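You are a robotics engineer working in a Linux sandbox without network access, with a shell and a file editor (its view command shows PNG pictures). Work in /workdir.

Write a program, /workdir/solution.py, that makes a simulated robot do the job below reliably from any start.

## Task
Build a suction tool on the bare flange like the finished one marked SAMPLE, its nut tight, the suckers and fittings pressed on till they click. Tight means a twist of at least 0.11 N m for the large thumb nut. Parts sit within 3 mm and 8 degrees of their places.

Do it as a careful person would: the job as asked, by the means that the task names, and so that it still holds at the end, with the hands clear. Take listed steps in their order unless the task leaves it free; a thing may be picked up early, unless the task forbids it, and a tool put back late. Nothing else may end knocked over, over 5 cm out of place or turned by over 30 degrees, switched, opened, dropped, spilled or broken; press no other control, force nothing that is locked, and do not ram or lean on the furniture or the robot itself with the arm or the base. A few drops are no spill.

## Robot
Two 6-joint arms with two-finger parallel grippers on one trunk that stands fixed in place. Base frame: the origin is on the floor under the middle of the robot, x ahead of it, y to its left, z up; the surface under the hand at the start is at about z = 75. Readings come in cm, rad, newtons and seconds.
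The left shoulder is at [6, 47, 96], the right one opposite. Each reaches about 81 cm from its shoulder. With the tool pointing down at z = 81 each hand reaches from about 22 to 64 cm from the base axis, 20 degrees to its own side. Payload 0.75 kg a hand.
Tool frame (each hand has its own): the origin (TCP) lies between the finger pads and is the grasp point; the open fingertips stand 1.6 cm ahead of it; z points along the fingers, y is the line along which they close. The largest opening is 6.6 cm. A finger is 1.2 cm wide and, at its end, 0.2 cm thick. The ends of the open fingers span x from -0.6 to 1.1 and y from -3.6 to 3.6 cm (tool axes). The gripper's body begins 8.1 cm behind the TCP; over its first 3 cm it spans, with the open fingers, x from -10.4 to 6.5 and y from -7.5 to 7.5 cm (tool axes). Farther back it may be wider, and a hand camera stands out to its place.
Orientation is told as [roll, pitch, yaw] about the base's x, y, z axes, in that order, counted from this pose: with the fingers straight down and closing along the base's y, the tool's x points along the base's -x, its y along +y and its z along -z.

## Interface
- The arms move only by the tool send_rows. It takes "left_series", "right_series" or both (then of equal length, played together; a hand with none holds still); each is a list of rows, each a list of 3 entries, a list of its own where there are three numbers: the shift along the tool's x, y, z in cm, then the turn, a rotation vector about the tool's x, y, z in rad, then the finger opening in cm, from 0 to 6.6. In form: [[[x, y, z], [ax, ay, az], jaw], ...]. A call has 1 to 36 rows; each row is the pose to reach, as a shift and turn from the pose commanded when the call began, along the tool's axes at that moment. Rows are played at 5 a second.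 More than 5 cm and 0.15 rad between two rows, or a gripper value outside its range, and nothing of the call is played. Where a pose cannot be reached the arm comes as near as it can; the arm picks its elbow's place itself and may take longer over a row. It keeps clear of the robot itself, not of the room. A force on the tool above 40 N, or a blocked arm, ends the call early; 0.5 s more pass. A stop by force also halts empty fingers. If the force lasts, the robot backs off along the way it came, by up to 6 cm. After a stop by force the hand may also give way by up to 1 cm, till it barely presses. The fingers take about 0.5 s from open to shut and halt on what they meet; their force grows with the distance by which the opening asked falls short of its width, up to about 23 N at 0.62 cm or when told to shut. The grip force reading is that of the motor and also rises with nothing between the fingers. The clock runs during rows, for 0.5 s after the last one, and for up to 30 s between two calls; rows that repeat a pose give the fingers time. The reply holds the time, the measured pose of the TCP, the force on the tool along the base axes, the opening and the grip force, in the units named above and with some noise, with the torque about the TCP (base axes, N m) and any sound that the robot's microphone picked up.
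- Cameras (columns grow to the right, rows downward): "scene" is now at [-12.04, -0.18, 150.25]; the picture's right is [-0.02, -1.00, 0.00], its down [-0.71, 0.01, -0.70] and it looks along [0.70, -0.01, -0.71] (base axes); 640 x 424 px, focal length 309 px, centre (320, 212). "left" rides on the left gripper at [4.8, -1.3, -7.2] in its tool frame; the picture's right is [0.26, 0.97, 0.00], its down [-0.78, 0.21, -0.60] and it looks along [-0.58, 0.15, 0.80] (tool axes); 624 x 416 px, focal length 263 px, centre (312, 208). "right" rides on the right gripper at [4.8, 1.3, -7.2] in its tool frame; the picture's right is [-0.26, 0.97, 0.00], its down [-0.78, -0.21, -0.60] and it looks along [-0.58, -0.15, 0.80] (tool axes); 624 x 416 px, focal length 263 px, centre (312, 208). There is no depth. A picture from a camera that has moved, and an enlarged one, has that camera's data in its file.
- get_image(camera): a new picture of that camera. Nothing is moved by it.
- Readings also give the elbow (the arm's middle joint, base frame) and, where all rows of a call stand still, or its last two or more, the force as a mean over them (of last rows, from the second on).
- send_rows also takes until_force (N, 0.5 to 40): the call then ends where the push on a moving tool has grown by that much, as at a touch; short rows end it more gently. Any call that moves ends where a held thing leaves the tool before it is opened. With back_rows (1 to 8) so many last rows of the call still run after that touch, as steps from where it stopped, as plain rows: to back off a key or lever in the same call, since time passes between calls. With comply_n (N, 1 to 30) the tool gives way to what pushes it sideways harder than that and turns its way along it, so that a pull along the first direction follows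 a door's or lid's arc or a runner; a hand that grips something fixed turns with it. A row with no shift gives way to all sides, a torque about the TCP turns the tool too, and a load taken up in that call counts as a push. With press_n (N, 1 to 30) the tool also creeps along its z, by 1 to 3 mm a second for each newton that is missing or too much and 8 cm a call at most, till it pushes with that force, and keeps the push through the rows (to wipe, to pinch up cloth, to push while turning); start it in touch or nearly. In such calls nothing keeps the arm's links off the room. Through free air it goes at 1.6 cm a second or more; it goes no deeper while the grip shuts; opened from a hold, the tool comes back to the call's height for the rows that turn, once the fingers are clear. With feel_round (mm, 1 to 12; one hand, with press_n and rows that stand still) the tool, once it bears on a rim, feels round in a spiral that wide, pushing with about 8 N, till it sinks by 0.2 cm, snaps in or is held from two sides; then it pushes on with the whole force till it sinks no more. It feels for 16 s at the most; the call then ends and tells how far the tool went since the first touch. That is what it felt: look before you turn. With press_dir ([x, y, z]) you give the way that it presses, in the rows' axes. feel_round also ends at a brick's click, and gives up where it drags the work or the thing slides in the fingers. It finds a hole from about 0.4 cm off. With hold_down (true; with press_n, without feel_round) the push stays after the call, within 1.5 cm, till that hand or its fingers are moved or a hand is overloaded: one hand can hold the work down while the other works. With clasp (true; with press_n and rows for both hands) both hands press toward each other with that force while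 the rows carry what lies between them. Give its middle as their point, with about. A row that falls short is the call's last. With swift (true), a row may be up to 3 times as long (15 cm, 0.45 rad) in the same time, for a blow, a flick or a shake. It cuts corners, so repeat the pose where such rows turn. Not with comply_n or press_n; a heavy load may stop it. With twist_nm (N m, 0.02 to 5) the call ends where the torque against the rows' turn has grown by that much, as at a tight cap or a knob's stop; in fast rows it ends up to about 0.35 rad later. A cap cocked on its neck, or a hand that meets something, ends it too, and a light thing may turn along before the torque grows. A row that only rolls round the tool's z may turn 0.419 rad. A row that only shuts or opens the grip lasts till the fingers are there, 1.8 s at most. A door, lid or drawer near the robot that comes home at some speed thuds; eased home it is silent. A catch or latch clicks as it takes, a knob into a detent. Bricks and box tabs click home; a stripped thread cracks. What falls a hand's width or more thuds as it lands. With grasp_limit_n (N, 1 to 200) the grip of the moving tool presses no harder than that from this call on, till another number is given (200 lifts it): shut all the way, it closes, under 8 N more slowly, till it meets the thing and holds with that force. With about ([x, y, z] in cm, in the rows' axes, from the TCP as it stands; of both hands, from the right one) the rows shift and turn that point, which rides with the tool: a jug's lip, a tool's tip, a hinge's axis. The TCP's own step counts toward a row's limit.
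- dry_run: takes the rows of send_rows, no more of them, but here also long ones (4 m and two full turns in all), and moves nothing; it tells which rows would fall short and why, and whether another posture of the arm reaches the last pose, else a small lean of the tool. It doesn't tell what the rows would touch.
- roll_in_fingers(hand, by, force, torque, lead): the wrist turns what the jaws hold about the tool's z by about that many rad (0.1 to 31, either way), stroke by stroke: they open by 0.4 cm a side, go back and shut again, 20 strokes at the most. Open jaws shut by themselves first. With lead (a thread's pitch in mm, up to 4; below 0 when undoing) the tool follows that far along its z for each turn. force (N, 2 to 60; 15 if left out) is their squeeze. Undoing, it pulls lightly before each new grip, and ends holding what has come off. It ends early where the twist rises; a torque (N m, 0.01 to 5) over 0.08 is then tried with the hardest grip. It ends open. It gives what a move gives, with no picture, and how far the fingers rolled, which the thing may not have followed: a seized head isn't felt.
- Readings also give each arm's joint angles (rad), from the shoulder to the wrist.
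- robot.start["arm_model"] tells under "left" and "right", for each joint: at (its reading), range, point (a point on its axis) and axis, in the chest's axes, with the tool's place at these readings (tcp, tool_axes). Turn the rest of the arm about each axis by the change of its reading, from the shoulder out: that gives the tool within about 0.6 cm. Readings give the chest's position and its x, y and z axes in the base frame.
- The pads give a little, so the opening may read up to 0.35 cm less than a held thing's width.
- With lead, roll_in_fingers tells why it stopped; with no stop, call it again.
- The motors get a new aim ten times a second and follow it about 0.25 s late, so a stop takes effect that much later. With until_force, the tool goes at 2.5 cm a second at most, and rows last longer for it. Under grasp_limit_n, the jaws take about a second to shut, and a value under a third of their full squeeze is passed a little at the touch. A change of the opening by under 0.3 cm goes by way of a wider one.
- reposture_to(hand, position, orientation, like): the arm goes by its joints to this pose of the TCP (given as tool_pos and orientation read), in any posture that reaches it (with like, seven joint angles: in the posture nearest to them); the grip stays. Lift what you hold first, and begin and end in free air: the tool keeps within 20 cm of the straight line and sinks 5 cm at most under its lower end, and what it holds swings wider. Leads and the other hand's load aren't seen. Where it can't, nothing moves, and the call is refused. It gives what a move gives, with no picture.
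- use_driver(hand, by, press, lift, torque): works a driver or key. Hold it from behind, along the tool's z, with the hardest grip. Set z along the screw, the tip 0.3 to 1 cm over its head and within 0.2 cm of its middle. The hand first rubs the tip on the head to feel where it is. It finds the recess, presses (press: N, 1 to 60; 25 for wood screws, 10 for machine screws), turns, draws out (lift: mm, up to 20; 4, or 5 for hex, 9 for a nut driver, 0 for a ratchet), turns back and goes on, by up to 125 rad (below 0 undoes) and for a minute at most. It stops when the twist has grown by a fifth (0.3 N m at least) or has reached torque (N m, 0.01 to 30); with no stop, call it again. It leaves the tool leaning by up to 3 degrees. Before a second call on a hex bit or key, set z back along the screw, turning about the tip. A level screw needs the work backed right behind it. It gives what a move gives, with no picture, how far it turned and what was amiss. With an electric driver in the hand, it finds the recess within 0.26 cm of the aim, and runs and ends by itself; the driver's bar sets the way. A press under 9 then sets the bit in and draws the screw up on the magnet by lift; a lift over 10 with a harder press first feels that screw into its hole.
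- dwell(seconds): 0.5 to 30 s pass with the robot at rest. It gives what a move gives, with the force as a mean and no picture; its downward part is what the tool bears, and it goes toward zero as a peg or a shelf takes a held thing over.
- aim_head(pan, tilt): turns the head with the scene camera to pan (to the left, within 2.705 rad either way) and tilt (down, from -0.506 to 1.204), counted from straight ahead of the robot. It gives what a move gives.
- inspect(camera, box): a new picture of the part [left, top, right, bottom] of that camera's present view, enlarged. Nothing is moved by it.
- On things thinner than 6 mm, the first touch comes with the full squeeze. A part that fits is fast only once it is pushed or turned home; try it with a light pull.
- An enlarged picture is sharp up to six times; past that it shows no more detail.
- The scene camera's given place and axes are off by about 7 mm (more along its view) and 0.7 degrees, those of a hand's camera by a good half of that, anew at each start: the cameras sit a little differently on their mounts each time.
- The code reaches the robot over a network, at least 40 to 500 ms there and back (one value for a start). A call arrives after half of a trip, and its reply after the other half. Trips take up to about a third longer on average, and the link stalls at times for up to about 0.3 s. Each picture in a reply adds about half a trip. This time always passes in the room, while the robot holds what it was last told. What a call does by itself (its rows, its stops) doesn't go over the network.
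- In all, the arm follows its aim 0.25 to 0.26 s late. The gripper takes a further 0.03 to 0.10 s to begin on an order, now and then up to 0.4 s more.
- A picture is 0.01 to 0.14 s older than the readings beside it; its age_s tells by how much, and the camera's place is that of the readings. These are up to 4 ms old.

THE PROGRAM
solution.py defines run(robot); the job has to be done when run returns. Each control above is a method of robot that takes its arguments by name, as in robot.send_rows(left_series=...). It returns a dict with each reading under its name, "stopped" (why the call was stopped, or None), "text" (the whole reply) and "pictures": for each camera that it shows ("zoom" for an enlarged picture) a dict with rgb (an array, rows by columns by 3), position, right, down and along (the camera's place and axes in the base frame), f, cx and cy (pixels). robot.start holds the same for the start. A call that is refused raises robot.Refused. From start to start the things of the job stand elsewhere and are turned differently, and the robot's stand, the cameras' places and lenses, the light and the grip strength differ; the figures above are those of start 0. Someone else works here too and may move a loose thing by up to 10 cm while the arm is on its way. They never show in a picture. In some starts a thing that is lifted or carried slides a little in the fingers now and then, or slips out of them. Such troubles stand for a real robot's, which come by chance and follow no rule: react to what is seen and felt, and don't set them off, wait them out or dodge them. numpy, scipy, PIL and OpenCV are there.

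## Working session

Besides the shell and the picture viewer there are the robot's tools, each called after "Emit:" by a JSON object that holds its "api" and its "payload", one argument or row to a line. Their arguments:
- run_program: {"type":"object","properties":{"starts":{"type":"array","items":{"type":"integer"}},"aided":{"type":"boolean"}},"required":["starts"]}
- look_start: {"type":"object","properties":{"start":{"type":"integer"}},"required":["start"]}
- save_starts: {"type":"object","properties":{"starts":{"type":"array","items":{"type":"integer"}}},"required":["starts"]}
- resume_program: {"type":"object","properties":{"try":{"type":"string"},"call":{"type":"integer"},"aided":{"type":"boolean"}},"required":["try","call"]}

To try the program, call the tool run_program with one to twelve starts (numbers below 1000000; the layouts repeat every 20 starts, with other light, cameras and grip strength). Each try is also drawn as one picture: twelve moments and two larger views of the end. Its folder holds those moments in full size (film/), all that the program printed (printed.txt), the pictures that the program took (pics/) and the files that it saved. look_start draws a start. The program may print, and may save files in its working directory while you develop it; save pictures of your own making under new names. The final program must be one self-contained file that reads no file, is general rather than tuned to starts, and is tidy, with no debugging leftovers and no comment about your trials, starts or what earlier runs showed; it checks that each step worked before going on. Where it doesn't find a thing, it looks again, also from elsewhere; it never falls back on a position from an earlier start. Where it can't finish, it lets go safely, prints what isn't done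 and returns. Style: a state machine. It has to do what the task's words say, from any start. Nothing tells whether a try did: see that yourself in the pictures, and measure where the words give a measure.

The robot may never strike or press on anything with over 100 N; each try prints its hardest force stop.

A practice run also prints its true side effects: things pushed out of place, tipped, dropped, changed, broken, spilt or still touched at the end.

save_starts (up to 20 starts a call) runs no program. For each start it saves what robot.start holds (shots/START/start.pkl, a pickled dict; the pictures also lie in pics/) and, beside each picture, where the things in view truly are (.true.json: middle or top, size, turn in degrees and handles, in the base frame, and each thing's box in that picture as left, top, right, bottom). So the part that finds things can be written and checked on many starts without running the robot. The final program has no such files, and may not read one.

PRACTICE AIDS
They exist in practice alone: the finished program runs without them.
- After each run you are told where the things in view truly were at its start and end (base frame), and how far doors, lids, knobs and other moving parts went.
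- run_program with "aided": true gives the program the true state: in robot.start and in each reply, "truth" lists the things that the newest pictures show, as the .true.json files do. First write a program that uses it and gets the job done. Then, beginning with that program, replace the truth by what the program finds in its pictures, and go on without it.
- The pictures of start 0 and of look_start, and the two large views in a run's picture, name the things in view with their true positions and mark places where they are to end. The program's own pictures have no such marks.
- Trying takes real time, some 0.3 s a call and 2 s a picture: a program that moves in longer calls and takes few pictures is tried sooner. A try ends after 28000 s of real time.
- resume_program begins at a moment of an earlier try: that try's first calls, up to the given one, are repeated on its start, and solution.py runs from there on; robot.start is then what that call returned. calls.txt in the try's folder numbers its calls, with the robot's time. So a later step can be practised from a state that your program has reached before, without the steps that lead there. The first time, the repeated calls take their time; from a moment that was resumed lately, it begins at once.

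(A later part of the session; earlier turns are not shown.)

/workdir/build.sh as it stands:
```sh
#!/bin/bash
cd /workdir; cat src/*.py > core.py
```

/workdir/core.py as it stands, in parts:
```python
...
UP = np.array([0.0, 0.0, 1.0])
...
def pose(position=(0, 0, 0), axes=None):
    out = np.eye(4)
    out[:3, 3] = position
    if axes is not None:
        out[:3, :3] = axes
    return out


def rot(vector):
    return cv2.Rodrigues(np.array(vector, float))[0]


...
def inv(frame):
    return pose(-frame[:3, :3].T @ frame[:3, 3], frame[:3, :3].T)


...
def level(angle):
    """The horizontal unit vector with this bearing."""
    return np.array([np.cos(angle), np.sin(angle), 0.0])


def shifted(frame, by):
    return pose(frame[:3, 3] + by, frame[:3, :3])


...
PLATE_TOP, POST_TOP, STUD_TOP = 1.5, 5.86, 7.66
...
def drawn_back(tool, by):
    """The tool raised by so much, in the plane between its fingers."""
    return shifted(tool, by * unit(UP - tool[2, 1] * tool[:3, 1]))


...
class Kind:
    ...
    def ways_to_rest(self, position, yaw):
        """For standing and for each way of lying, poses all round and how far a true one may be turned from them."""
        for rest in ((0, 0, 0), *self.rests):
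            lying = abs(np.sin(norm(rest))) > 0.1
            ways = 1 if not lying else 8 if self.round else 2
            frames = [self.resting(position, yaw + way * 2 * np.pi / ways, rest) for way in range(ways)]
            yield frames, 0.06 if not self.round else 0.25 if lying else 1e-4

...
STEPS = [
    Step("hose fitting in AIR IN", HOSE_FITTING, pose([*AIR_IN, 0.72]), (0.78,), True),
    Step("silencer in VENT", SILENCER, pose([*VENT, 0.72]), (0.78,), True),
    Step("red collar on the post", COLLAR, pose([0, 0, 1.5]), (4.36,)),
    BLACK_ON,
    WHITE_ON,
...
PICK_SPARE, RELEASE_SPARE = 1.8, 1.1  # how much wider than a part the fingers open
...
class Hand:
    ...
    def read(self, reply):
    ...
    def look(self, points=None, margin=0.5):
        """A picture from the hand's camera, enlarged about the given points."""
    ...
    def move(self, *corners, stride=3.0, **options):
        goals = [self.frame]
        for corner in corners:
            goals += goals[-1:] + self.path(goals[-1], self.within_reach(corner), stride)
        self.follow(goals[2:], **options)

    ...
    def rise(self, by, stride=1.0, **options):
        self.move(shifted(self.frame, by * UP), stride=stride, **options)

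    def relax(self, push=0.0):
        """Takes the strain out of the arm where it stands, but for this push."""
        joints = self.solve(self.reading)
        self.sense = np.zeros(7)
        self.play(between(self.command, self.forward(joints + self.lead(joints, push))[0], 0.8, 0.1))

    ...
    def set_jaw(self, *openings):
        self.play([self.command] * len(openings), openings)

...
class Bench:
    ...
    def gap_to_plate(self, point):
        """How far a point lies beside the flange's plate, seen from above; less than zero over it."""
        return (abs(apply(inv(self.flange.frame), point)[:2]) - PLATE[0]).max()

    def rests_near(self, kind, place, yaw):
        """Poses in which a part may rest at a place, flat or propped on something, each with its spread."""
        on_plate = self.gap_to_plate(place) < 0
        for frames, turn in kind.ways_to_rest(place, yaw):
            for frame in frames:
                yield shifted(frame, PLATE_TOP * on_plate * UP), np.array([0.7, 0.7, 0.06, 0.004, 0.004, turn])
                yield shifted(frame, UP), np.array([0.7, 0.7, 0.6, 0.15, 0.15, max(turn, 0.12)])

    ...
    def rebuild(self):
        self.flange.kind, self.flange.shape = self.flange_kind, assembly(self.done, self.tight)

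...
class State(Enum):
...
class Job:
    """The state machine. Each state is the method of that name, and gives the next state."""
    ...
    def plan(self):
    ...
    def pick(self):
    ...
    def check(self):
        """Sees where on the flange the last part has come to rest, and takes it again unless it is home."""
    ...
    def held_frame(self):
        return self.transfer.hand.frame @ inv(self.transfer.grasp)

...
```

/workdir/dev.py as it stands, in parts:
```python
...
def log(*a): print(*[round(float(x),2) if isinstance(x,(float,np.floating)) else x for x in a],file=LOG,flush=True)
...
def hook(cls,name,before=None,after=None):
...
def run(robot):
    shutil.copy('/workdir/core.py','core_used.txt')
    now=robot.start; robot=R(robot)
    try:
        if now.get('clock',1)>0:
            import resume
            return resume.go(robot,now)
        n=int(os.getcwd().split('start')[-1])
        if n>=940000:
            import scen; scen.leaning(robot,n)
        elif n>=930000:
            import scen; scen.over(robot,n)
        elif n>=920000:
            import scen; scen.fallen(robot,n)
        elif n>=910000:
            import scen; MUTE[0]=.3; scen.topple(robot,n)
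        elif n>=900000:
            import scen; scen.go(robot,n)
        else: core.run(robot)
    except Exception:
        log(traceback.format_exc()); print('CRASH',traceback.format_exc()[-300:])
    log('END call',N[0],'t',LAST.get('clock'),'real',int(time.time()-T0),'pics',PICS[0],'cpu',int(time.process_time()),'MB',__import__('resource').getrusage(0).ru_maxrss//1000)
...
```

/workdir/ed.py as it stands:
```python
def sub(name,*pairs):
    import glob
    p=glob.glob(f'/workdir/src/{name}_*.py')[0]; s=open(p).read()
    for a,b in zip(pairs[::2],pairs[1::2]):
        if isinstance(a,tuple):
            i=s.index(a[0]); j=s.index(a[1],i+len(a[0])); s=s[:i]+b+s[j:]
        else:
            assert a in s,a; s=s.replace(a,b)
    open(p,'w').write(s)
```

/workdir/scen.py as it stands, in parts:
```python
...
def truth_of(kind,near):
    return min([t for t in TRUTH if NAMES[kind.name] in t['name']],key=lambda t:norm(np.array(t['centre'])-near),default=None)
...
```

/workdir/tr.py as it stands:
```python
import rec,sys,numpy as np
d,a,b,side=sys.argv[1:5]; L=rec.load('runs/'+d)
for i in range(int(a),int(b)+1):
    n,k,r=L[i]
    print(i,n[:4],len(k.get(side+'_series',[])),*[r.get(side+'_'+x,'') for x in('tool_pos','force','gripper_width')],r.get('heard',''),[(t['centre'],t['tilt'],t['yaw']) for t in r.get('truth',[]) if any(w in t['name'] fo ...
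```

```bash
cd /workdir && python3 - <<'E'
from ed import sub
sub('f',('    def rests_near(','    def search_flange'),
'''    def rests_near(self, kind, place, yaw):
        """Poses in which a part may rest at a place, flat or propped on something, each with its spread."""
        gap = self.gap_to_plate(place)
        for frames, turn in kind.ways_to_rest(place, yaw):
            for frame in frames:
                yield shifted(frame, PLATE_TOP * (gap < 0) * UP), np.array([0.7, 0.7, 0.1, 0.004, 0.004, turn])
                if abs(gap) < 2 or not kind.round:
                    yield shifted(frame, UP), np.array([0.7, 0.7, 0.6, 0.15, 0.15, max(turn, 0.12)])

''')
E
./build.sh; sed -n '/^def over/,/^def leaning/p' scen.py; python3 tr.py 033_start61 97 107 right silencer | grep -v insp | cut -c1-130;  python3 tr.py 033_start63 110 141 right silencer | grep -v insp | cut -c1-130
```

```text
def over(robot,n):
    """drops parts over the flange"""
    rng=np.random.default_rng(n); j=Job(robot); seat=Job.seat; seen=set()
    def myseat(j):
        b=j.bench; k=j.transfer.thing.kind
        if len(b.done) in seen: return seat(j)
        seen.add(len(b.done))
        if rng.random()<.5: return seat(j)
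        h=j.hand; d=(b.flange.position-j.transfer.end[:3,3])*[1,1,0]+rng.uniform(2.5,6)*level(rng.uniform(0,6.3))
        j.travel(h,shifted(j.goal(3),d)); h.set_jaw(6.6,6.6,6.6); h.look(); h.set_jaw(6.6)
        t=truth_of(k,j.held_frame[:3,3]*[1,1,0]+[0,0,72])
        log('PRINT',N[0],'DROP',k.name,t and (t['foot_top_z'][0],t['tilt'],round(b.gap_to_plate(np.array(t['centre'])-truth_of(FLANGE,0)['centre']+b.flange.position),1)))
        raise Setback('dropped')
    Job.seat=myseat; j.run()

def leaning(robot,n):
97 send 2 [38.79, -2.41, 79.24] [-3.6, -5.6, 6.2] 1.22  [([38.8, -2.0, 77.9], 1, 115.0)]
98 send 17 [38.4, -2.69, 78.76] [-6.2, -7.7, 1.9] 1.22  [([38.3, -2.4, 77.4], 2, 115.0)]
101 send 2 [38.45, -2.59, 78.76] [-0.7, -2.2, 2.7] 1.22  [([38.4, -2.3, 77.4], 1, 114.0)]
102 send 2 [38.41, -2.62, 78.76] [-4.7, -7.1, 1.4] 1.22  [([38.3, -2.3, 77.4], 2, 113.0)]
103 send 5 [38.45, -2.63, 78.47] [-0.7, -1.8, 5.2] 1.22 snap [([38.4, -2.3, 77.1], 1, 113.0)]
104 send 2 [38.44, -2.62, 78.47] [2.4, 2.5, -1.5] 1.22  [([38.4, -2.3, 77.1], 1, 113.0)]
105 send 4 [38.4, -2.66, 78.49] [-2.1, -3.5, -1.0] 2.51 pop [([38.3, -2.3, 77.1], 0, 113.0)]
106 send 5 [38.39, -2.63, 81.38] [0.2, -0.2, -3.0] 2.51  [([38.3, -2.3, 77.1], 0, 113.0)]
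110 send 2 [36.87, 3.84, 79.78] [-6.6, -10.7, 0.8] 1.22  [([36.8, 4.4, 78.3], 1, 98.0)]
111 send 2 [36.93, 3.92, 79.76] [-5.3, -8.1, 0.8] 1.22  [([36.8, 4.5, 78.3], 1, 98.0)]
112 send 5 [37.03, 3.96, 79.27] [-6.5, -10.5, 3.9] 1.22  [([36.9, 4.6, 77.8], 1, 98.0)]
113 send 2 [37.04, 3.91, 79.02] [-3.7, -7.2, 1.7] 1.22  [([36.9, 4.5, 77.6], 1, 98.0)]
116 send 5 [37.04, 3.91, 78.65] [1.4, 2.7, 3.0] 1.22  [([37.0, 4.5, 77.2], 1, 98.0)]
119 send 4 [37.07, 3.88, 78.57] [3.3, 5.9, 10.8] 1.22  [([37.0, 4.5, 77.1], 0, 98.0)]
122 send 4 [37.07, 3.88, 78.58] [-4.1, -6.2, 12.1] 1.22  [([37.0, 4.5, 77.1], 0, 98.0)]
125 send 4 [37.08, 3.88, 78.58] [-4.5, -6.3, 15.4] 1.22  [([37.0, 4.5, 77.1], 0, 98.0)]
128 send 4 [37.08, 3.87, 78.58] [-1.1, -1.9, 16.2] 1.22  [([37.0, 4.5, 77.1], 0, 98.0)]
131 send 6 [36.99, 3.75, 78.59] [-8.0, -11.7, -3.2] 1.22  [([36.9, 4.4, 77.1], 0, 97.0)]
132 send 4 [37.04, 3.73, 78.85] [3.2, 5.6, -5.5] 1.22  [([36.9, 4.3, 77.4], 1, 97.0)]
135 send 4 [37.08, 3.75, 78.74] [2.7, 5.3, 0.1] 1.22  [([37.0, 4.4, 77.3], 1, 97.0)]
138 send 1 [37.01, 3.66, 78.73] [0.0, -1.0, -2.7] 1.22  [([36.9, 4.3, 77.3], 1, 97.0)]
139 send 4 [37.07, 3.81, 78.94] [-1.5, -1.3, -0.4] 2.49 pop [([37.0, 4.3, 77.2], 0, 96.0)]
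140 send 5 [37.13, 3.83, 81.97] [-0.1, 0.1, -4.3] 2.49  [([37.0, 4.3, 77.2], 0, 96.0)]
```

```bash
cd /workdir && cat >> scen.py <<'E'

def pops(robot,n):
    """grips and lets go of seated fittings again and again, listening"""
    rng=np.random.default_rng(n); j=Job(robot); plan=Job.plan; H=[]
    hook(Hand,'read',after=lambda r,h,reply:H.append(reply.get('heard')) if reply.get('heard') else None)
    def heard():
        s=','.join(H); H.clear(); return s or '-'
    Job.plan=lambda j: State.END if len(j.bench.done)==2 else plan(j)
    j.run(); b=j.bench
    for step in STEPS[:2]:
        b.done.remove(step); b.rebuild(); j.pending=step; heard()
        for k in range(18):
            if j.check() is not State.PICK: break
            j.pick(); h=j.hand; a=heard()
            h.rise(-.1,push=4,rest=2); c=heard()
            pv=pose(j.held_frame[:3,3]); ang=rng.uniform(0,.05)
            g=shifted(pv@pose(axes=rot(ang*level(rng.uniform(0,6.3))))@inv(pv)@h.frame,rng.uniform(0,.1)*level(rng.uniform(0,6.3))-.05*UP)
            h.move(g,stride=.3,push=2,rest=2); d=heard(); v=k%3
            h.relax(push=[0,4,0][v]); e=heard(); fz=h.push; z=h.frame[:3,3]; w=j.transfer.width+RELEASE_SPARE; h.look(); t=truth_of(step.kind,z)
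            if v==2: h.set_jaw(*np.linspace(h.opening-.6,h.opening+.6,5),w)
            else: h.set_jaw(*np.linspace(h.opening,w,3),w)
            f=heard(); dz=h.frame[:3,3]-z; j.holding=False; h.move(drawn_back(h.frame,3),stride=.8)
            log('CYC',N[0],step.kind.name[:3],'ABC'[v],'grip',a,'press',c,'tilt',d,'relax',e,'open',f,'back',heard(),'ang %.1f'%np.degrees(ang),'Fz',fz,dz,t and (t['centre'][2],t['tilt']))
        b.done.append(step); b.rebuild()
E
python3 - <<'E'
s=open('/workdir/dev.py').read()
s=s.replace("        if n>=940000:","        if n>=950000:\n            import scen; scen.pops(robot,n)\n        elif n>=940000:")
open('/workdir/dev.py','w').write(s)
E
```

```text
(no output)
```

Emit:
{"api": "run_program", "payload": {
  "starts": [950006,950007],
  "aided": true
}}

```text
start 950006: the program ran to its end; ended at 874 s after 611 calls; force stops 0; side effects: none; picture: runs/034_start950006/film.png
truly, at the start (base frame, cm): bare tool flange middle [28.6, 2.7, 78.9], turned 7.0 degrees; red collar middle [44.9, 17.5, 76.2], turned -3.0 degrees; black cross arm middle [34.8, 25.9, 76.6], turned 91.0 degrees; white cross arm middle [33.3, -18.2, 76.1], turned 107.0 degrees; large thumb nut middle [37.1, -6.2, 75.7], turned 130.0 degrees; black hose fitting middle [31.6, -6.7, 76.2], turned -137.0 degrees; brass silencer middle [43.1, -22.4, 76.3], turned -169.0 degrees; blue sucker middle [42.2, 26.2, 76.1], turned 33.0 degrees; blue sucker middle [25.6, 17.1, 76.1], turned 77.0 degrees; blue sucker middle [45.7, 2.9, 76.1], turned -61.0 degrees; blue sucker middle [40.6, 5.8, 76.1], turned 105.0 degrees; small wooden holder middle [44.5, -12.0, 75.5], turned -90.0 degrees; short test block middle [55.0, -20.0,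 78.7], turned -93.0 degrees; middle test block middle [63.0, -18.5, 79.5], turned -88.0 degrees; power switch middle [64.2, -28.2, 79.8], turned to 20.0 degrees (shut 0.0, open 20.0); down button middle [63.8, -32.7, 79.8], slid to -0.0 (shut 0.0, open 0.3)
truly, at the end (base frame, cm): bare tool flange middle [28.1, 2.2, 78.9], turned 4.0 degrees; red collar middle [44.9, 17.5, 76.2], turned -3.0 degrees; black cross arm middle [34.8, 25.9, 76.6], turned 91.0 degrees; white cross arm middle [33.3, -18.2, 76.1], turned 107.0 degrees; large thumb nut middle [37.1, -6.2, 75.7], turned 130.0 degrees; black hose fitting middle [24.7, -1.1, 77.0], turned -157.0 degrees; brass silencer middle [31.9, -0.6, 77.1], turned 180.0 degrees; blue sucker middle [42.2, 26.2, 76.1], turned 33.0 degrees; blue sucker middle [25.6, 17.1, 76.1], turned 77.0 degrees; blue sucker middle [45.7, 2.9, 76.1], turned -61.0 degrees; blue sucker middle [40.6, 5.8, 76.1], turned 105.0 degrees; small wooden holder middle [44.5, -12.0, 75.5], turned -90.0 degrees; short test block middle [55.0, -20.0, 78.7], turned -93.0 degrees; middle test block middle [63.0, -18.5, 79.5], turned -88.0 degrees; power switch middle [64.2, -28.2, 79.8], turned to 20.0 degrees (shut 0.0, open 20.0); parts scale tare button middle [74.4, -0.5, 76.9], slid to -0.0 (shut 0.0, open 0.2)
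truly, parts that move: power switch turns from 0 (shut) to 20 (open) degrees: 20 at the start, 20 to 20 on the way, 20 at the end; down button slides from 0 (shut) to 3 (open) mm: -0 at the start, -0 to -0 on the way, -0 at the end; speed dial turns from 0 (shut) to 70 (open) degrees: 70 at the start, 70 to 70 on the way, 70 at the end; probe button slides from 0 (shut) to 3 (open) mm: -0 at the start, -0 to -0 on the way, -0 at the end; parts scale tare button slides from 0 (shut) to 2 (open) mm: -0 at the start, -0 to -0 on the way, -0 at the end

start 950007: the program ran to its end; ended at 874 s after 628 calls; force stops 0; side effects: none; picture: runs/034_start950007/film.png
truly, at the start (base frame, cm): bare tool flange middle [36.7, 2.4, 78.9], turned 92.0 degrees; red collar middle [27.3, 3.2, 76.2], turned 134.0 degrees; black cross arm middle [28.1, 16.3, 76.6], turned -103.0 degrees; white cross arm middle [27.4, -20.1, 76.1], turned 59.0 degrees; large thumb nut middle [46.9, -26.1, 75.7], turned 141.0 degrees; black hose fitting middle [35.8, -18.6, 76.2], turned -72.0 degrees; brass silencer middle [44.1, 3.5, 76.3], turned 63.0 degrees; blue sucker middle [52.4, 5.8, 76.1], turned 130.0 degrees; blue sucker middle [37.2, 14.8, 76.1], turned -80.0 degrees; blue sucker middle [37.4, -9.3, 76.1], turned 35.0 degrees; blue sucker middle [45.8, -4.0, 76.1], turned 74.0 degrees; small wooden holder middle [44.5, -17.0, 75.5], turned -90.0 degrees; short test block middle [55.0, -25.0, 78.7], turned -93.0 degrees; middle test block middle [63.0, -23.5, 79.5], turned -88.0 degrees; power switch middle [64.2, -33.2, 79.8], turned to 20.0 degrees (shut 0.0, open 20.0); tall test block middle [71.0, -25.0, 80.5], turned -82.0 degrees
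truly, at the end (base frame, cm): bare tool flange middle [37.0, 3.1, 78.9], turned 96.0 degrees; red collar middle [27.3, 3.2, 76.2], turned 134.0 degrees; black cross arm middle [28.1, 16.3, 76.6], turned -103.0 degrees; white cross arm middle [27.4, -20.1, 76.1], turned 59.0 degrees; large thumb nut middle [46.9, -26.1, 75.7], turned 141.0 degrees; black hose fitting middle [40.4, -0.2, 77.1], turned -14.0 degrees; brass silencer middle [39.6, 7.0, 77.1], turned -35.0 degrees; blue sucker middle [52.4, 5.8, 76.1], turned 130.0 degrees; blue sucker middle [37.2, 14.8, 76.1], turned -80.0 degrees; blue sucker middle [37.4, -9.3, 76.1], turned 35.0 degrees; blue sucker middle [45.8, -4.0, 76.1], turned 74.0 degrees; small wooden holder middle [44.5, -17.0, 75.5], turned -90.0 degrees; short test block middle [55.0, -25.0, 78.7], turned -93.0 degrees; usb stick middle [51.4, -56.7, 75.4], turned -20.0 degrees; middle test block middle [63.0, -23.5, 79.5], turned -88.0 degrees; plastic cup middle [78.0, 18.0, 80.0], turned -90.0 degrees
truly, parts that move: power switch turns from 0 (shut) to 20 (open) degrees: 20 at the start, 20 to 20 on the way, 20 at the end; speed dial turns from 0 (shut) to 70 (open) degrees: 70 at the start, 70 to 70 on the way, 70 at the end; down button slides from 0 (shut) to 3 (open) mm: -0 at the start, -0 to -0 on the way, -0 at the end; parts scale tare button slides from 0 (shut) to 2 (open) mm: -0 at the start, -0 to -0 on the way, -0 at the end
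```

```bash
cd /workdir; grep -h CYC runs/034*/dev.txt | cut -c1-220 | head -80
```

```text
CYC 119 hos A grip - press - tilt - relax - open - back - ang 2.5 Fz -1.9 [-0.04 -0.01  0.01] (77.1, 0)
CYC 133 hos B grip - press - tilt - relax - open - back - ang 0.9 Fz 3.1 [-0.06 -0.06 -0.02] (77.1, 0)
CYC 147 hos C grip - press - tilt - relax - open - back - ang 1.4 Fz -1.1 [ 0.06  0.04 -0.  ] (77.1, 0)
CYC 161 hos A grip - press - tilt - relax - open - back - ang 2.0 Fz -0.6 [ 0.07  0.08 -0.01] (77.1, 0)
CYC 175 hos B grip - press - tilt - relax pop open snap back - ang 1.4 Fz 1.0 [ 0.01  0.04 -0.02] (77.1, 0)
CYC 189 hos C grip - press - tilt - relax - open pop back - ang 2.5 Fz -1.2 [ 0.04  0.09 -0.  ] (77.1, 0)
CYC 203 hos A grip snap press - tilt - relax - open - back - ang 1.9 Fz -0.8 [ 0.1   0.16 -0.  ] (77.1, 0)
CYC 217 hos B grip - press - tilt - relax - open - back - ang 0.3 Fz 1.6 [ 0.03 -0.02 -0.  ] (77.1, 0)
CYC 231 hos C grip - press - tilt - relax - open - back - ang 1.8 Fz -1.4 [-0.02  0.02  0.02] (77.1, 0)
CYC 245 hos A grip - press - tilt - relax - open - back - ang 1.6 Fz -1.3 [-0.04  0.15  0.01] (77.1, 0)
CYC 259 hos B grip - press - tilt - relax - open - back - ang 2.0 Fz 3.8 [-0.04 -0.17 -0.02] (77.1, 0)
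CYC 273 hos C grip - press - tilt - relax - open - back - ang 1.9 Fz -1.2 [-0.01  0.08  0.06] (77.1, 0)
CYC 287 hos A grip - press - tilt - relax - open pop back - ang 1.7 Fz -0.4 [0.06 0.07 0.02] (77.1, 0)
CYC 301 hos B grip snap press - tilt - relax - open - back - ang 1.8 Fz 2.8 [-0.08  0.02 -0.02] (77.1, 0)
CYC 315 hos C grip - press - tilt - relax - open - back - ang 0.8 Fz -1.8 [0.05 0.06 0.02] (77.1, 0)
CYC 329 hos A grip - press - tilt - relax - open - back - ang 2.7 Fz -0.4 [0.04 0.04 0.07] (77.1, 1)
CYC 343 hos B grip - press - tilt - relax - open - back - ang 0.1 Fz 1.5 [ 0.01 -0.09 -0.17] (77.1, 0)
CYC 357 hos C grip - press - tilt - relax - open pop back - ang 2.5 Fz -0.1 [-0.02 -0.02  0.04] (77.1, 0)
CYC 372 sil A grip - press - tilt - relax pop open - back - ang 1.0 Fz -0.5 [ 0.04 -0.01  0.02] (77.1, 0)
CYC 386 sil B grip snap press - tilt - relax - open - back - ang 0.1 Fz 6.6 [-0.07 -0.09 -0.28] (77.1, 0)
CYC 400 sil C grip - press - tilt - relax - open pop back - ang 2.0 Fz -2.0 [0.11 0.03 0.04] (77.1, 0)
CYC 414 sil A grip snap press - tilt - relax - open - back - ang 1.0 Fz -2.1 [ 0.04  0.05 -0.  ] (77.1, 0)
CYC 429 sil B grip - press - tilt - relax - open - back - ang 2.6 Fz 2.1 [-0.03  0.03  0.02] (77.1, 0)
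CYC 443 sil C grip - press - tilt - relax pop open - back - ang 2.2 Fz -1.3 [ 0.06  0.04 -0.  ] (77.1, 0)
CYC 457 sil A grip - press - tilt - relax - open - back - ang 1.5 Fz 2.4 [-0.02  0.05  0.04] (77.1, 0)
CYC 471 sil B grip - press - tilt - relax - open - back - ang 1.6 Fz 3.3 [ 0.02  0.05 -0.04] (77.1, 0)
CYC 485 sil C grip - press - tilt - relax - open - back - ang 1.0 Fz -1.2 [-0.02 -0.09  0.04] (77.1, 0)
CYC 499 sil A grip - press - tilt - relax - open - back - ang 0.2 Fz -1.9 [ 0.02  0.04 -0.  ] (77.1, 0)
CYC 513 sil B grip - press - tilt - relax - open - back - ang 2.0 Fz 6.7 [-0.02  0.01 -0.15] (77.1, 0)
CYC 527 sil C grip - press - tilt - relax - open - back - ang 1.5 Fz -1.6 [-0.04  0.07  0.02] (77.1, 0)
CYC 541 sil A grip - press - tilt - relax - open - back - ang 2.5 Fz -0.5 [0.1  0.2  0.02] (77.1, 0)
CYC 555 sil B grip - press - tilt - relax - open - back - ang 0.7 Fz 1.1 [-0.08 -0.04 -0.02] (77.1, 0)
CYC 569 sil C grip - press - tilt - relax - open - back - ang 1.3 Fz -2.2 [-0.05  0.    0.03] (77.1, 0)
CYC 583 sil A grip - press - tilt - relax pop open - back - ang 2.2 Fz -0.1 [-0.01  0.06  0.01] (77.1, 0)
CYC 597 sil B grip snap press - tilt - relax - open - back - ang 1.6 Fz 4.2 [-0.09 -0.11 -0.13] (77.1, 0)
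CYC 611 sil C grip - press - tilt - relax - open pop back - ang 1.7 Fz -1.4 [ 0.05 -0.02  0.03] (77.1, 0)
CYC 126 hos A grip - press - tilt - relax pop open - back - ang 1.8 Fz -0.1 [0.05 0.01 0.12] (77.2, 0)
CYC 140 hos B grip - press snap tilt - relax - open - back - ang 1.4 Fz 2.2 [-0.1  -0.03 -0.01] (77.1, 1)
CYC 154 hos C grip - press - tilt - relax - open pop back - ang 1.7 Fz -1.6 [0.07 0.13 0.06] (77.1, 1)
CYC 168 hos A grip snap press - tilt - relax - open - back - ang 2.8 Fz -1.8 [0.05 0.08 0.13] (77.1, 0)
CYC 182 hos B grip - press - tilt - relax - open - back - ang 0.7 Fz 4.6 [-0.09 -0.09 -0.22] (77.1, 0)
CYC 197 hos C grip - press - tilt - relax - open - back - ang 0.2 Fz -1.5 [-0.    0.12  0.09] (77.1, 0)
CYC 211 hos A grip - press - tilt - relax pop open - back - ang 0.1 Fz -0.4 [0.14 0.1  0.01] (77.2, 0)
CYC 225 hos B grip - press snap tilt - relax - open - back - ang 0.9 Fz 2.4 [-0.02 -0.   -0.02] (77.1, 0)
CYC 239 hos C grip - press - tilt - relax - open - back - ang 1.7 Fz -1.1 [-0.06  0.11  0.03] (77.1, 0)
CYC 253 hos A grip - press - tilt - relax - open - back - ang 0.0 Fz -2.3 [0.01 0.01 0.03] (77.1, 0)
CYC 267 hos B grip - press - tilt - relax - open - back - ang 1.6 Fz 6.7 [-0.19 -0.24 -0.24] (77.1, 0)
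CYC 281 hos C grip - press - tilt - relax pop open - back - ang 0.5 Fz -0.7 [0.12 0.08 0.1 ] (77.2, 0)
CYC 295 hos A grip - press snap tilt - relax - open - back - ang 0.4 Fz -2.3 [ 0.05  0.04 -0.02] (77.1, 0)
CYC 310 hos B grip - press - tilt - relax - open - back - ang 0.5 Fz 6.2 [-0.   -0.12 -0.06] (77.1, 0)
CYC 324 hos C grip - press - tilt - relax - open - back - ang 0.7 Fz 2.5 [ 0.03 -0.02  0.02] (77.1, 0)
CYC 339 hos A grip - press - tilt - relax pop open snap back - ang 1.8 Fz -1.7 [-0.07 -0.05 -0.01] (77.1, 0)
CYC 353 hos B grip - press - tilt - relax - open - back - ang 2.4 Fz 0.9 [-0.03 -0.14 -0.16] (77.1, 0)
CYC 370 hos C grip - press - tilt - relax - open - back - ang 0.1 Fz -0.5 [0.06 0.08 0.06] (77.1, 0)
CYC 386 sil A grip - press - tilt - relax pop open snap back - ang 0.6 Fz -0.8 [ 0.05 -0.12  0.03] (77.1, 0)
CYC 400 sil B grip - press - tilt - relax - open - back - ang 1.9 Fz 3.2 [-0.06  0.07 -0.15] (77.1, 0)
CYC 414 sil C grip - press - tilt - relax - open pop back - ang 2.4 Fz -1.4 [ 0.05 -0.04 -0.03] (77.1, 0)
CYC 429 sil A grip snap press - tilt - relax - open - back - ang 2.7 Fz -0.8 [0.01 0.01 0.15] (77.1, 0)
CYC 443 sil B grip - press - tilt - relax - open - back - ang 1.1 Fz 5.0 [-0.02 -0.02 -0.12] (77.1, 0)
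CYC 457 sil C grip - press - tilt - relax - open - back - ang 1.4 Fz 0.1 [0.12 0.04 0.04] (77.1, 0)
CYC 471 sil A grip - press - tilt - relax - open - back - ang 2.3 Fz -2.9 [ 0.04 -0.05  0.01] (77.1, 0)
CYC 486 sil B grip - press - tilt - relax - open - back - ang 2.5 Fz 4.2 [-0.    0.05 -0.02] (77.1, 0)
CYC 500 sil C grip - press - tilt - relax - open - back - ang 0.6 Fz -0.1 [ 0.13 -0.13 -0.  ] (77.1, 0)
CYC 515 sil A grip - press - tilt - relax - open - back - ang 1.3 Fz -1.3 [0.05 0.08 0.01] (77.1, 0)
CYC 529 sil B grip snap press - tilt - relax - open - back - ang 0.3 Fz 2.8 [0.05 0.   0.  ] (77.1, 0)
CYC 544 sil C grip - press - tilt - relax - open - back - ang 1.3 Fz -1.1 [ 0.07 -0.07  0.  ] (77.1, 0)
CYC 558 sil A grip snap press - tilt - relax - open - back - ang 1.9 Fz -2.3 [ 0.02 -0.02  0.02] (77.1, 0)
CYC 572 sil B grip - press - tilt - relax - open - back - ang 1.4 Fz 0.4 [-0.07  0.06 -0.06] (77.1, 0)
CYC 586 sil C grip - press - tilt - relax - open pop back - ang 0.9 Fz 0.4 [0.02 0.01 0.02] (77.1, 0)
CYC 600 sil A grip snap press - tilt - relax - open - back - ang 1.7 Fz -1.9 [ 0.01 -0.05 -0.  ] (77.1, 0)
CYC 614 sil B grip - press - tilt - relax - open - back - ang 1.9 Fz 7.5 [ 0.03  0.01 -0.19] (77.1, 0)
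CYC 628 sil C grip - press - tilt - relax - open pop back - ang 2.3 Fz -0.8 [0.11 0.   0.03] (77.1, 0)
```

```bash
cd /workdir; cat scen.py | sed -n 1,200p; wc -l src/*
```

```text
"""dev only: drops the parts on purpose, then runs the job"""
from dev import *
def go(robot,n):
    rng=np.random.default_rng(n); j=Job(robot); j.survey()
    if j.bench.missing: j.search()
    j.calibrate(); j.calibrate()
    for t in sorted(j.bench.loose,key=lambda t:t.position[1]):
        try:
            p=Planner(j.bench,j.hands,t); spots=list(j.bench.free_spots(t,j.bench.flange.frame,3))
            j.transfer=min([p.to_frame(f) for f in spots if f[0,3]>29]+[p.to_frame(t.frame)],key=lambda x:x.cost)
            if j.transfer.cost>5: continue
            j.pick(); h=j.hand; j.travel(h,j.goal(rng.uniform(3,7)))
            f=h.frame; tip=apply(f,FINGERTIP); axis=level(h.toward(tip)) if t.kind.round else j.held_frame[:3,0]
            gs=[tool_at(tip,rot(axis*a)@f[:3,:3]) for a in rng.uniform(.2,.5)*rng.permutation([1,-1])]
            g=min(gs,key=lambda g:float(h.strain(g))>1e3)
            if h.strain(g)<1e3: h.move(g)
            h.set_jaw(t.kind.width+1.5,t.kind.width+1.5,6); j.holding=False; h.look(); h.set_jaw(6); log('DROP',N[0],tr(t.kind.name,tip))
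            t.frame=j.transfer.end
        except Setback as e: log('DROPFAIL',e); j.recover()
    j.run()

def topple(robot,n):
    rng=np.random.default_rng(n); j=Job(robot); seen=set(); plan=Job.plan
    def myplan(j):
        st=plan(j); b=j.bench
        if st is not State.PICK or not j.transfer.step or len(b.done) in seen: return st
        seen.add(len(b.done)); t=j.transfer.thing; k=t.kind; keep=j.transfer
        if k is SUCKER and rng.random()<.4 or k is NUT and rng.random()<.5: return st
        p=Planner(b,j.hands,t); rel=b.relief(t)
        for _ in range(300):
            at=t.position+rng.uniform(3,10)*level(rng.uniform(0,6.3))
            f=k.resting(at,rng.uniform(0,6.3),(ON_SIDE if k is NUT else k.rests[0]) if k.round else (0,0,0)); pts=apply(f,np.vstack(k.shape.points))
            if rel.overlap(pts)[4]<0 and b.clutter.overlap(pts)[4]<0 and pts[:,0].min()>28:
                j.transfer=p.to_frame(f); h=j.transfer.hand
                if j.transfer.cost<12 and (k.round or abs(f[:3,0]@level(h.toward(at)))<.2 and norm((at-h.shoulder)[:2])>50): break
        else:
            j.transfer=keep; return st
        log('PRINT',N[0],'TOPPLE',k.name); j.pick(); h=j.hand
        if k.round:
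            j.transfer=j.plan_for_held(); j.put_down()
            if ON_HEAD in k.rests and rng.random()<(.7 if k is NUT else .3):
                j.transfer=Planner(b,j.hands,t).to_frame(k.resting(at,0,ON_HEAD))
                if j.transfer.cost<25: j.pick(); j.transfer=j.plan_for_held(); j.put_down()
        else:
            j.travel(h,j.goal(9)); f=h.frame; tip=apply(f,FINGERTIP); ax=j.held_frame[:3,0]; ax=ax*np.sign(ax@level(h.toward(tip)-np.pi/2))
            j.travel(h,tool_at(tip-3*UP,rot(ax*1.4)@f[:3,:3])); h.set_jaw(4,5,6.6,6.6); j.holding=False
            h.move(shifted(h.frame,-3*h.frame[:3,2]+UP)); h.rise(6)
        j.setbacks=1; return State.SURVEY
    Job.plan=myplan; j.run()

def truth_of(kind,near):
    return min([t for t in TRUTH if NAMES[kind.name] in t['name']],key=lambda t:norm(np.array(t['centre'])-near),default=None)
def fallen(robot,n):
    """topples the cross arms again and again"""
    rng=np.random.default_rng(n); j=Job(robot); plan=Job.plan; left=[5]; core.PATIENCE=250
    def myplan(j):
        st=plan(j); b=j.bench
        if st is not State.PICK: return st
        f=[t for t in b.loose if not t.kind.round and not t.upright]
        if f and f[0].doubtful: j.suspect=f[0]; return State.EXAMINE
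        if f:
            j.transfer=Planner(b,j.hands,f[0]).to_free_spot(j.hands,b.flange.frame)
            if not np.isfinite(j.transfer.cost): log('PRINT',N[0],'INFEASIBLE'); return State.FINISH
            return st
        if not left[0]: return State.FINISH
        left[0]-=1; ts=b.parts([BLACK_ARM,WHITE_ARM][left[0]%2])
        if not ts: log('PRINT',N[0],'LOST ARM'); return State.FINISH
        t=ts[0]; k=t.kind; p=Planner(b,j.hands,t); rel=b.relief(t); best=None
        for _ in range(400):
            at=np.array([rng.uniform(32,48),rng.uniform(-28,28),75]); h=j.hands[int(at[1]<0)]
            f=k.resting(at,h.toward(at)+rng.uniform(-.4,.4)); pts=apply(f,grid(7,3.5,1))
            if rel.overlap(pts)[0]<0 and b.clutter.overlap(pts)[0]<0:
                x=Planner(b,[h],t).to_frame(f)
                if x.cost<12: best=x; break
        if best is None: log('PRINT',N[0],'no room'); return State.PLAN
        j.transfer=best; j.pick(); j.travel(h,j.goal(14)); f=h.frame; tip=apply(f,FINGERTIP); ax=j.held_frame[:3,0]
        ax=ax*np.sign(ax@level(h.toward(tip)))*rng.choice([1,-1]); g=tool_at(tip,rot(ax*rng.uniform(1.2,1.5))@f[:3,:3])
        h.move(g); j.travel(h,shifted(g,-7.5*UP)); h.set_jaw(4,6.6,6.6); j.holding=False; h.load=0
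        h.move(shifted(h.frame,-3*h.frame[:3,2]+UP)); h.rise(8); h.move(tool_at(apply(h.frame,FINGERTIP),f[:3,:3])); h.look(); h.set_jaw(6.6)
        log('PRINT',N[0],'DROP',tr(k.name))
        j.setbacks=1; return State.SURVEY
    Job.plan=myplan; j.run()
def over(robot,n):
    """drops parts over the flange"""
    rng=np.random.default_rng(n); j=Job(robot); seat=Job.seat; seen=set()
    def myseat(j):
        b=j.bench; k=j.transfer.thing.kind
        if len(b.done) in seen: return seat(j)
        seen.add(len(b.done))
        if rng.random()<.5: return seat(j)
        h=j.hand; d=(b.flange.position-j.transfer.end[:3,3])*[1,1,0]+rng.uniform(2.5,6)*level(rng.uniform(0,6.3))
        j.travel(h,shifted(j.goal(3),d)); h.set_jaw(6.6,6.6,6.6); h.look(); h.set_jaw(6.6)
        t=truth_of(k,j.held_frame[:3,3]*[1,1,0]+[0,0,72])
        log('PRINT',N[0],'DROP',k.name,t and (t['foot_top_z'][0],t['tilt'],round(b.gap_to_plate(np.array(t['centre'])-truth_of(FLANGE,0)['centre']+b.flange.position),1)))
        raise Setback('dropped')
    Job.seat=myseat; j.run()

def leaning(robot,n):
    """leaves each sucker leaning at first"""
    rng=np.random.default_rng(n); up=Job.set_upright; seen=set(); MUTE[0]=.2
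    def my(j):
        up(j); s=j.transfer.step
        if s in seen: return
        seen.add(s); h=j.hand; a=rng.uniform(.15,.33)
        for _ in range(20):
            pv=pose(apply(j.held_frame,.3*UP)); g=pv@pose(axes=rot(a*level(rng.uniform(0,6.3))))@inv(pv)@h.frame
            if h.strain(g)<1e3: break
        h.move(g,stride=.3,push=2); h.relax(2); h.look(); log('PRINT',N[0],'LEANED',int(np.degrees(a)),tr('sucker',j.held_frame[:3,3]+UP)[-20:])
    Job.set_upright=my
    hook(Job,'inspect',after=lambda r,j:log('PRINT',N[0],'inspected',r.name,[tr('sucker',apply(j.bench.flange.frame@s.seat,UP)).split('tilt')[-1].split()[0] for s in STEPS[6:]]))
    core.run(robot)

def pops(robot,n):
    """grips and lets go of seated fittings again and again, listening"""
    rng=np.random.default_rng(n); j=Job(robot); plan=Job.plan; H=[]
    hook(Hand,'read',after=lambda r,h,reply:H.append(reply.get('heard')) if reply.get('heard') else None)
    def heard():
        s=','.join(H); H.clear(); return s or '-'
    Job.plan=lambda j: State.END if len(j.bench.done)==2 else plan(j)
    j.run(); b=j.bench
    for step in STEPS[:2]:
        b.done.remove(step); b.rebuild(); j.pending=step; heard()
        for k in range(18):
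            if j.check() is not State.PICK: break
            j.pick(); h=j.hand; a=heard()
            h.rise(-.1,push=4,rest=2); c=heard()
            pv=pose(j.held_frame[:3,3]); ang=rng.uniform(0,.05)
            g=shifted(pv@pose(axes=rot(ang*level(rng.uniform(0,6.3))))@inv(pv)@h.frame,rng.uniform(0,.1)*level(rng.uniform(0,6.3))-.05*UP)
            h.move(g,stride=.3,push=2,rest=2); d=heard(); v=k%3
            h.relax(push=[0,4,0][v]); e=heard(); fz=h.push; z=h.frame[:3,3]; w=j.transfer.width+RELEASE_SPARE; h.look(); t=truth_of(step.kind,z)
            if v==2: h.set_jaw(*np.linspace(h.opening-.6,h.opening+.6,5),w)
            else: h.set_jaw(*np.linspace(h.opening,w,3),w)
            f=heard(); dz=h.frame[:3,3]-z; j.holding=False; h.move(drawn_back(h.frame,3),stride=.8)
            log('CYC',N[0],step.kind.name[:3],'ABC'[v],'grip',a,'press',c,'tilt',d,'relax',e,'open',f,'back',heard(),'ang %.1f'%np.degrees(ang),'Fz',fz,dz,t and (t['centre'][2],t['tilt']))
        b.done.append(step); b.rebuild()
   136 src/a_geometry.py
   341 src/b_shapes.py
   208 src/c_vision.py
   200 src/d_survey.py
   335 src/e_hand.py
   262 src/f_planning.py
   647 src/g_job.py
  2129 total
```

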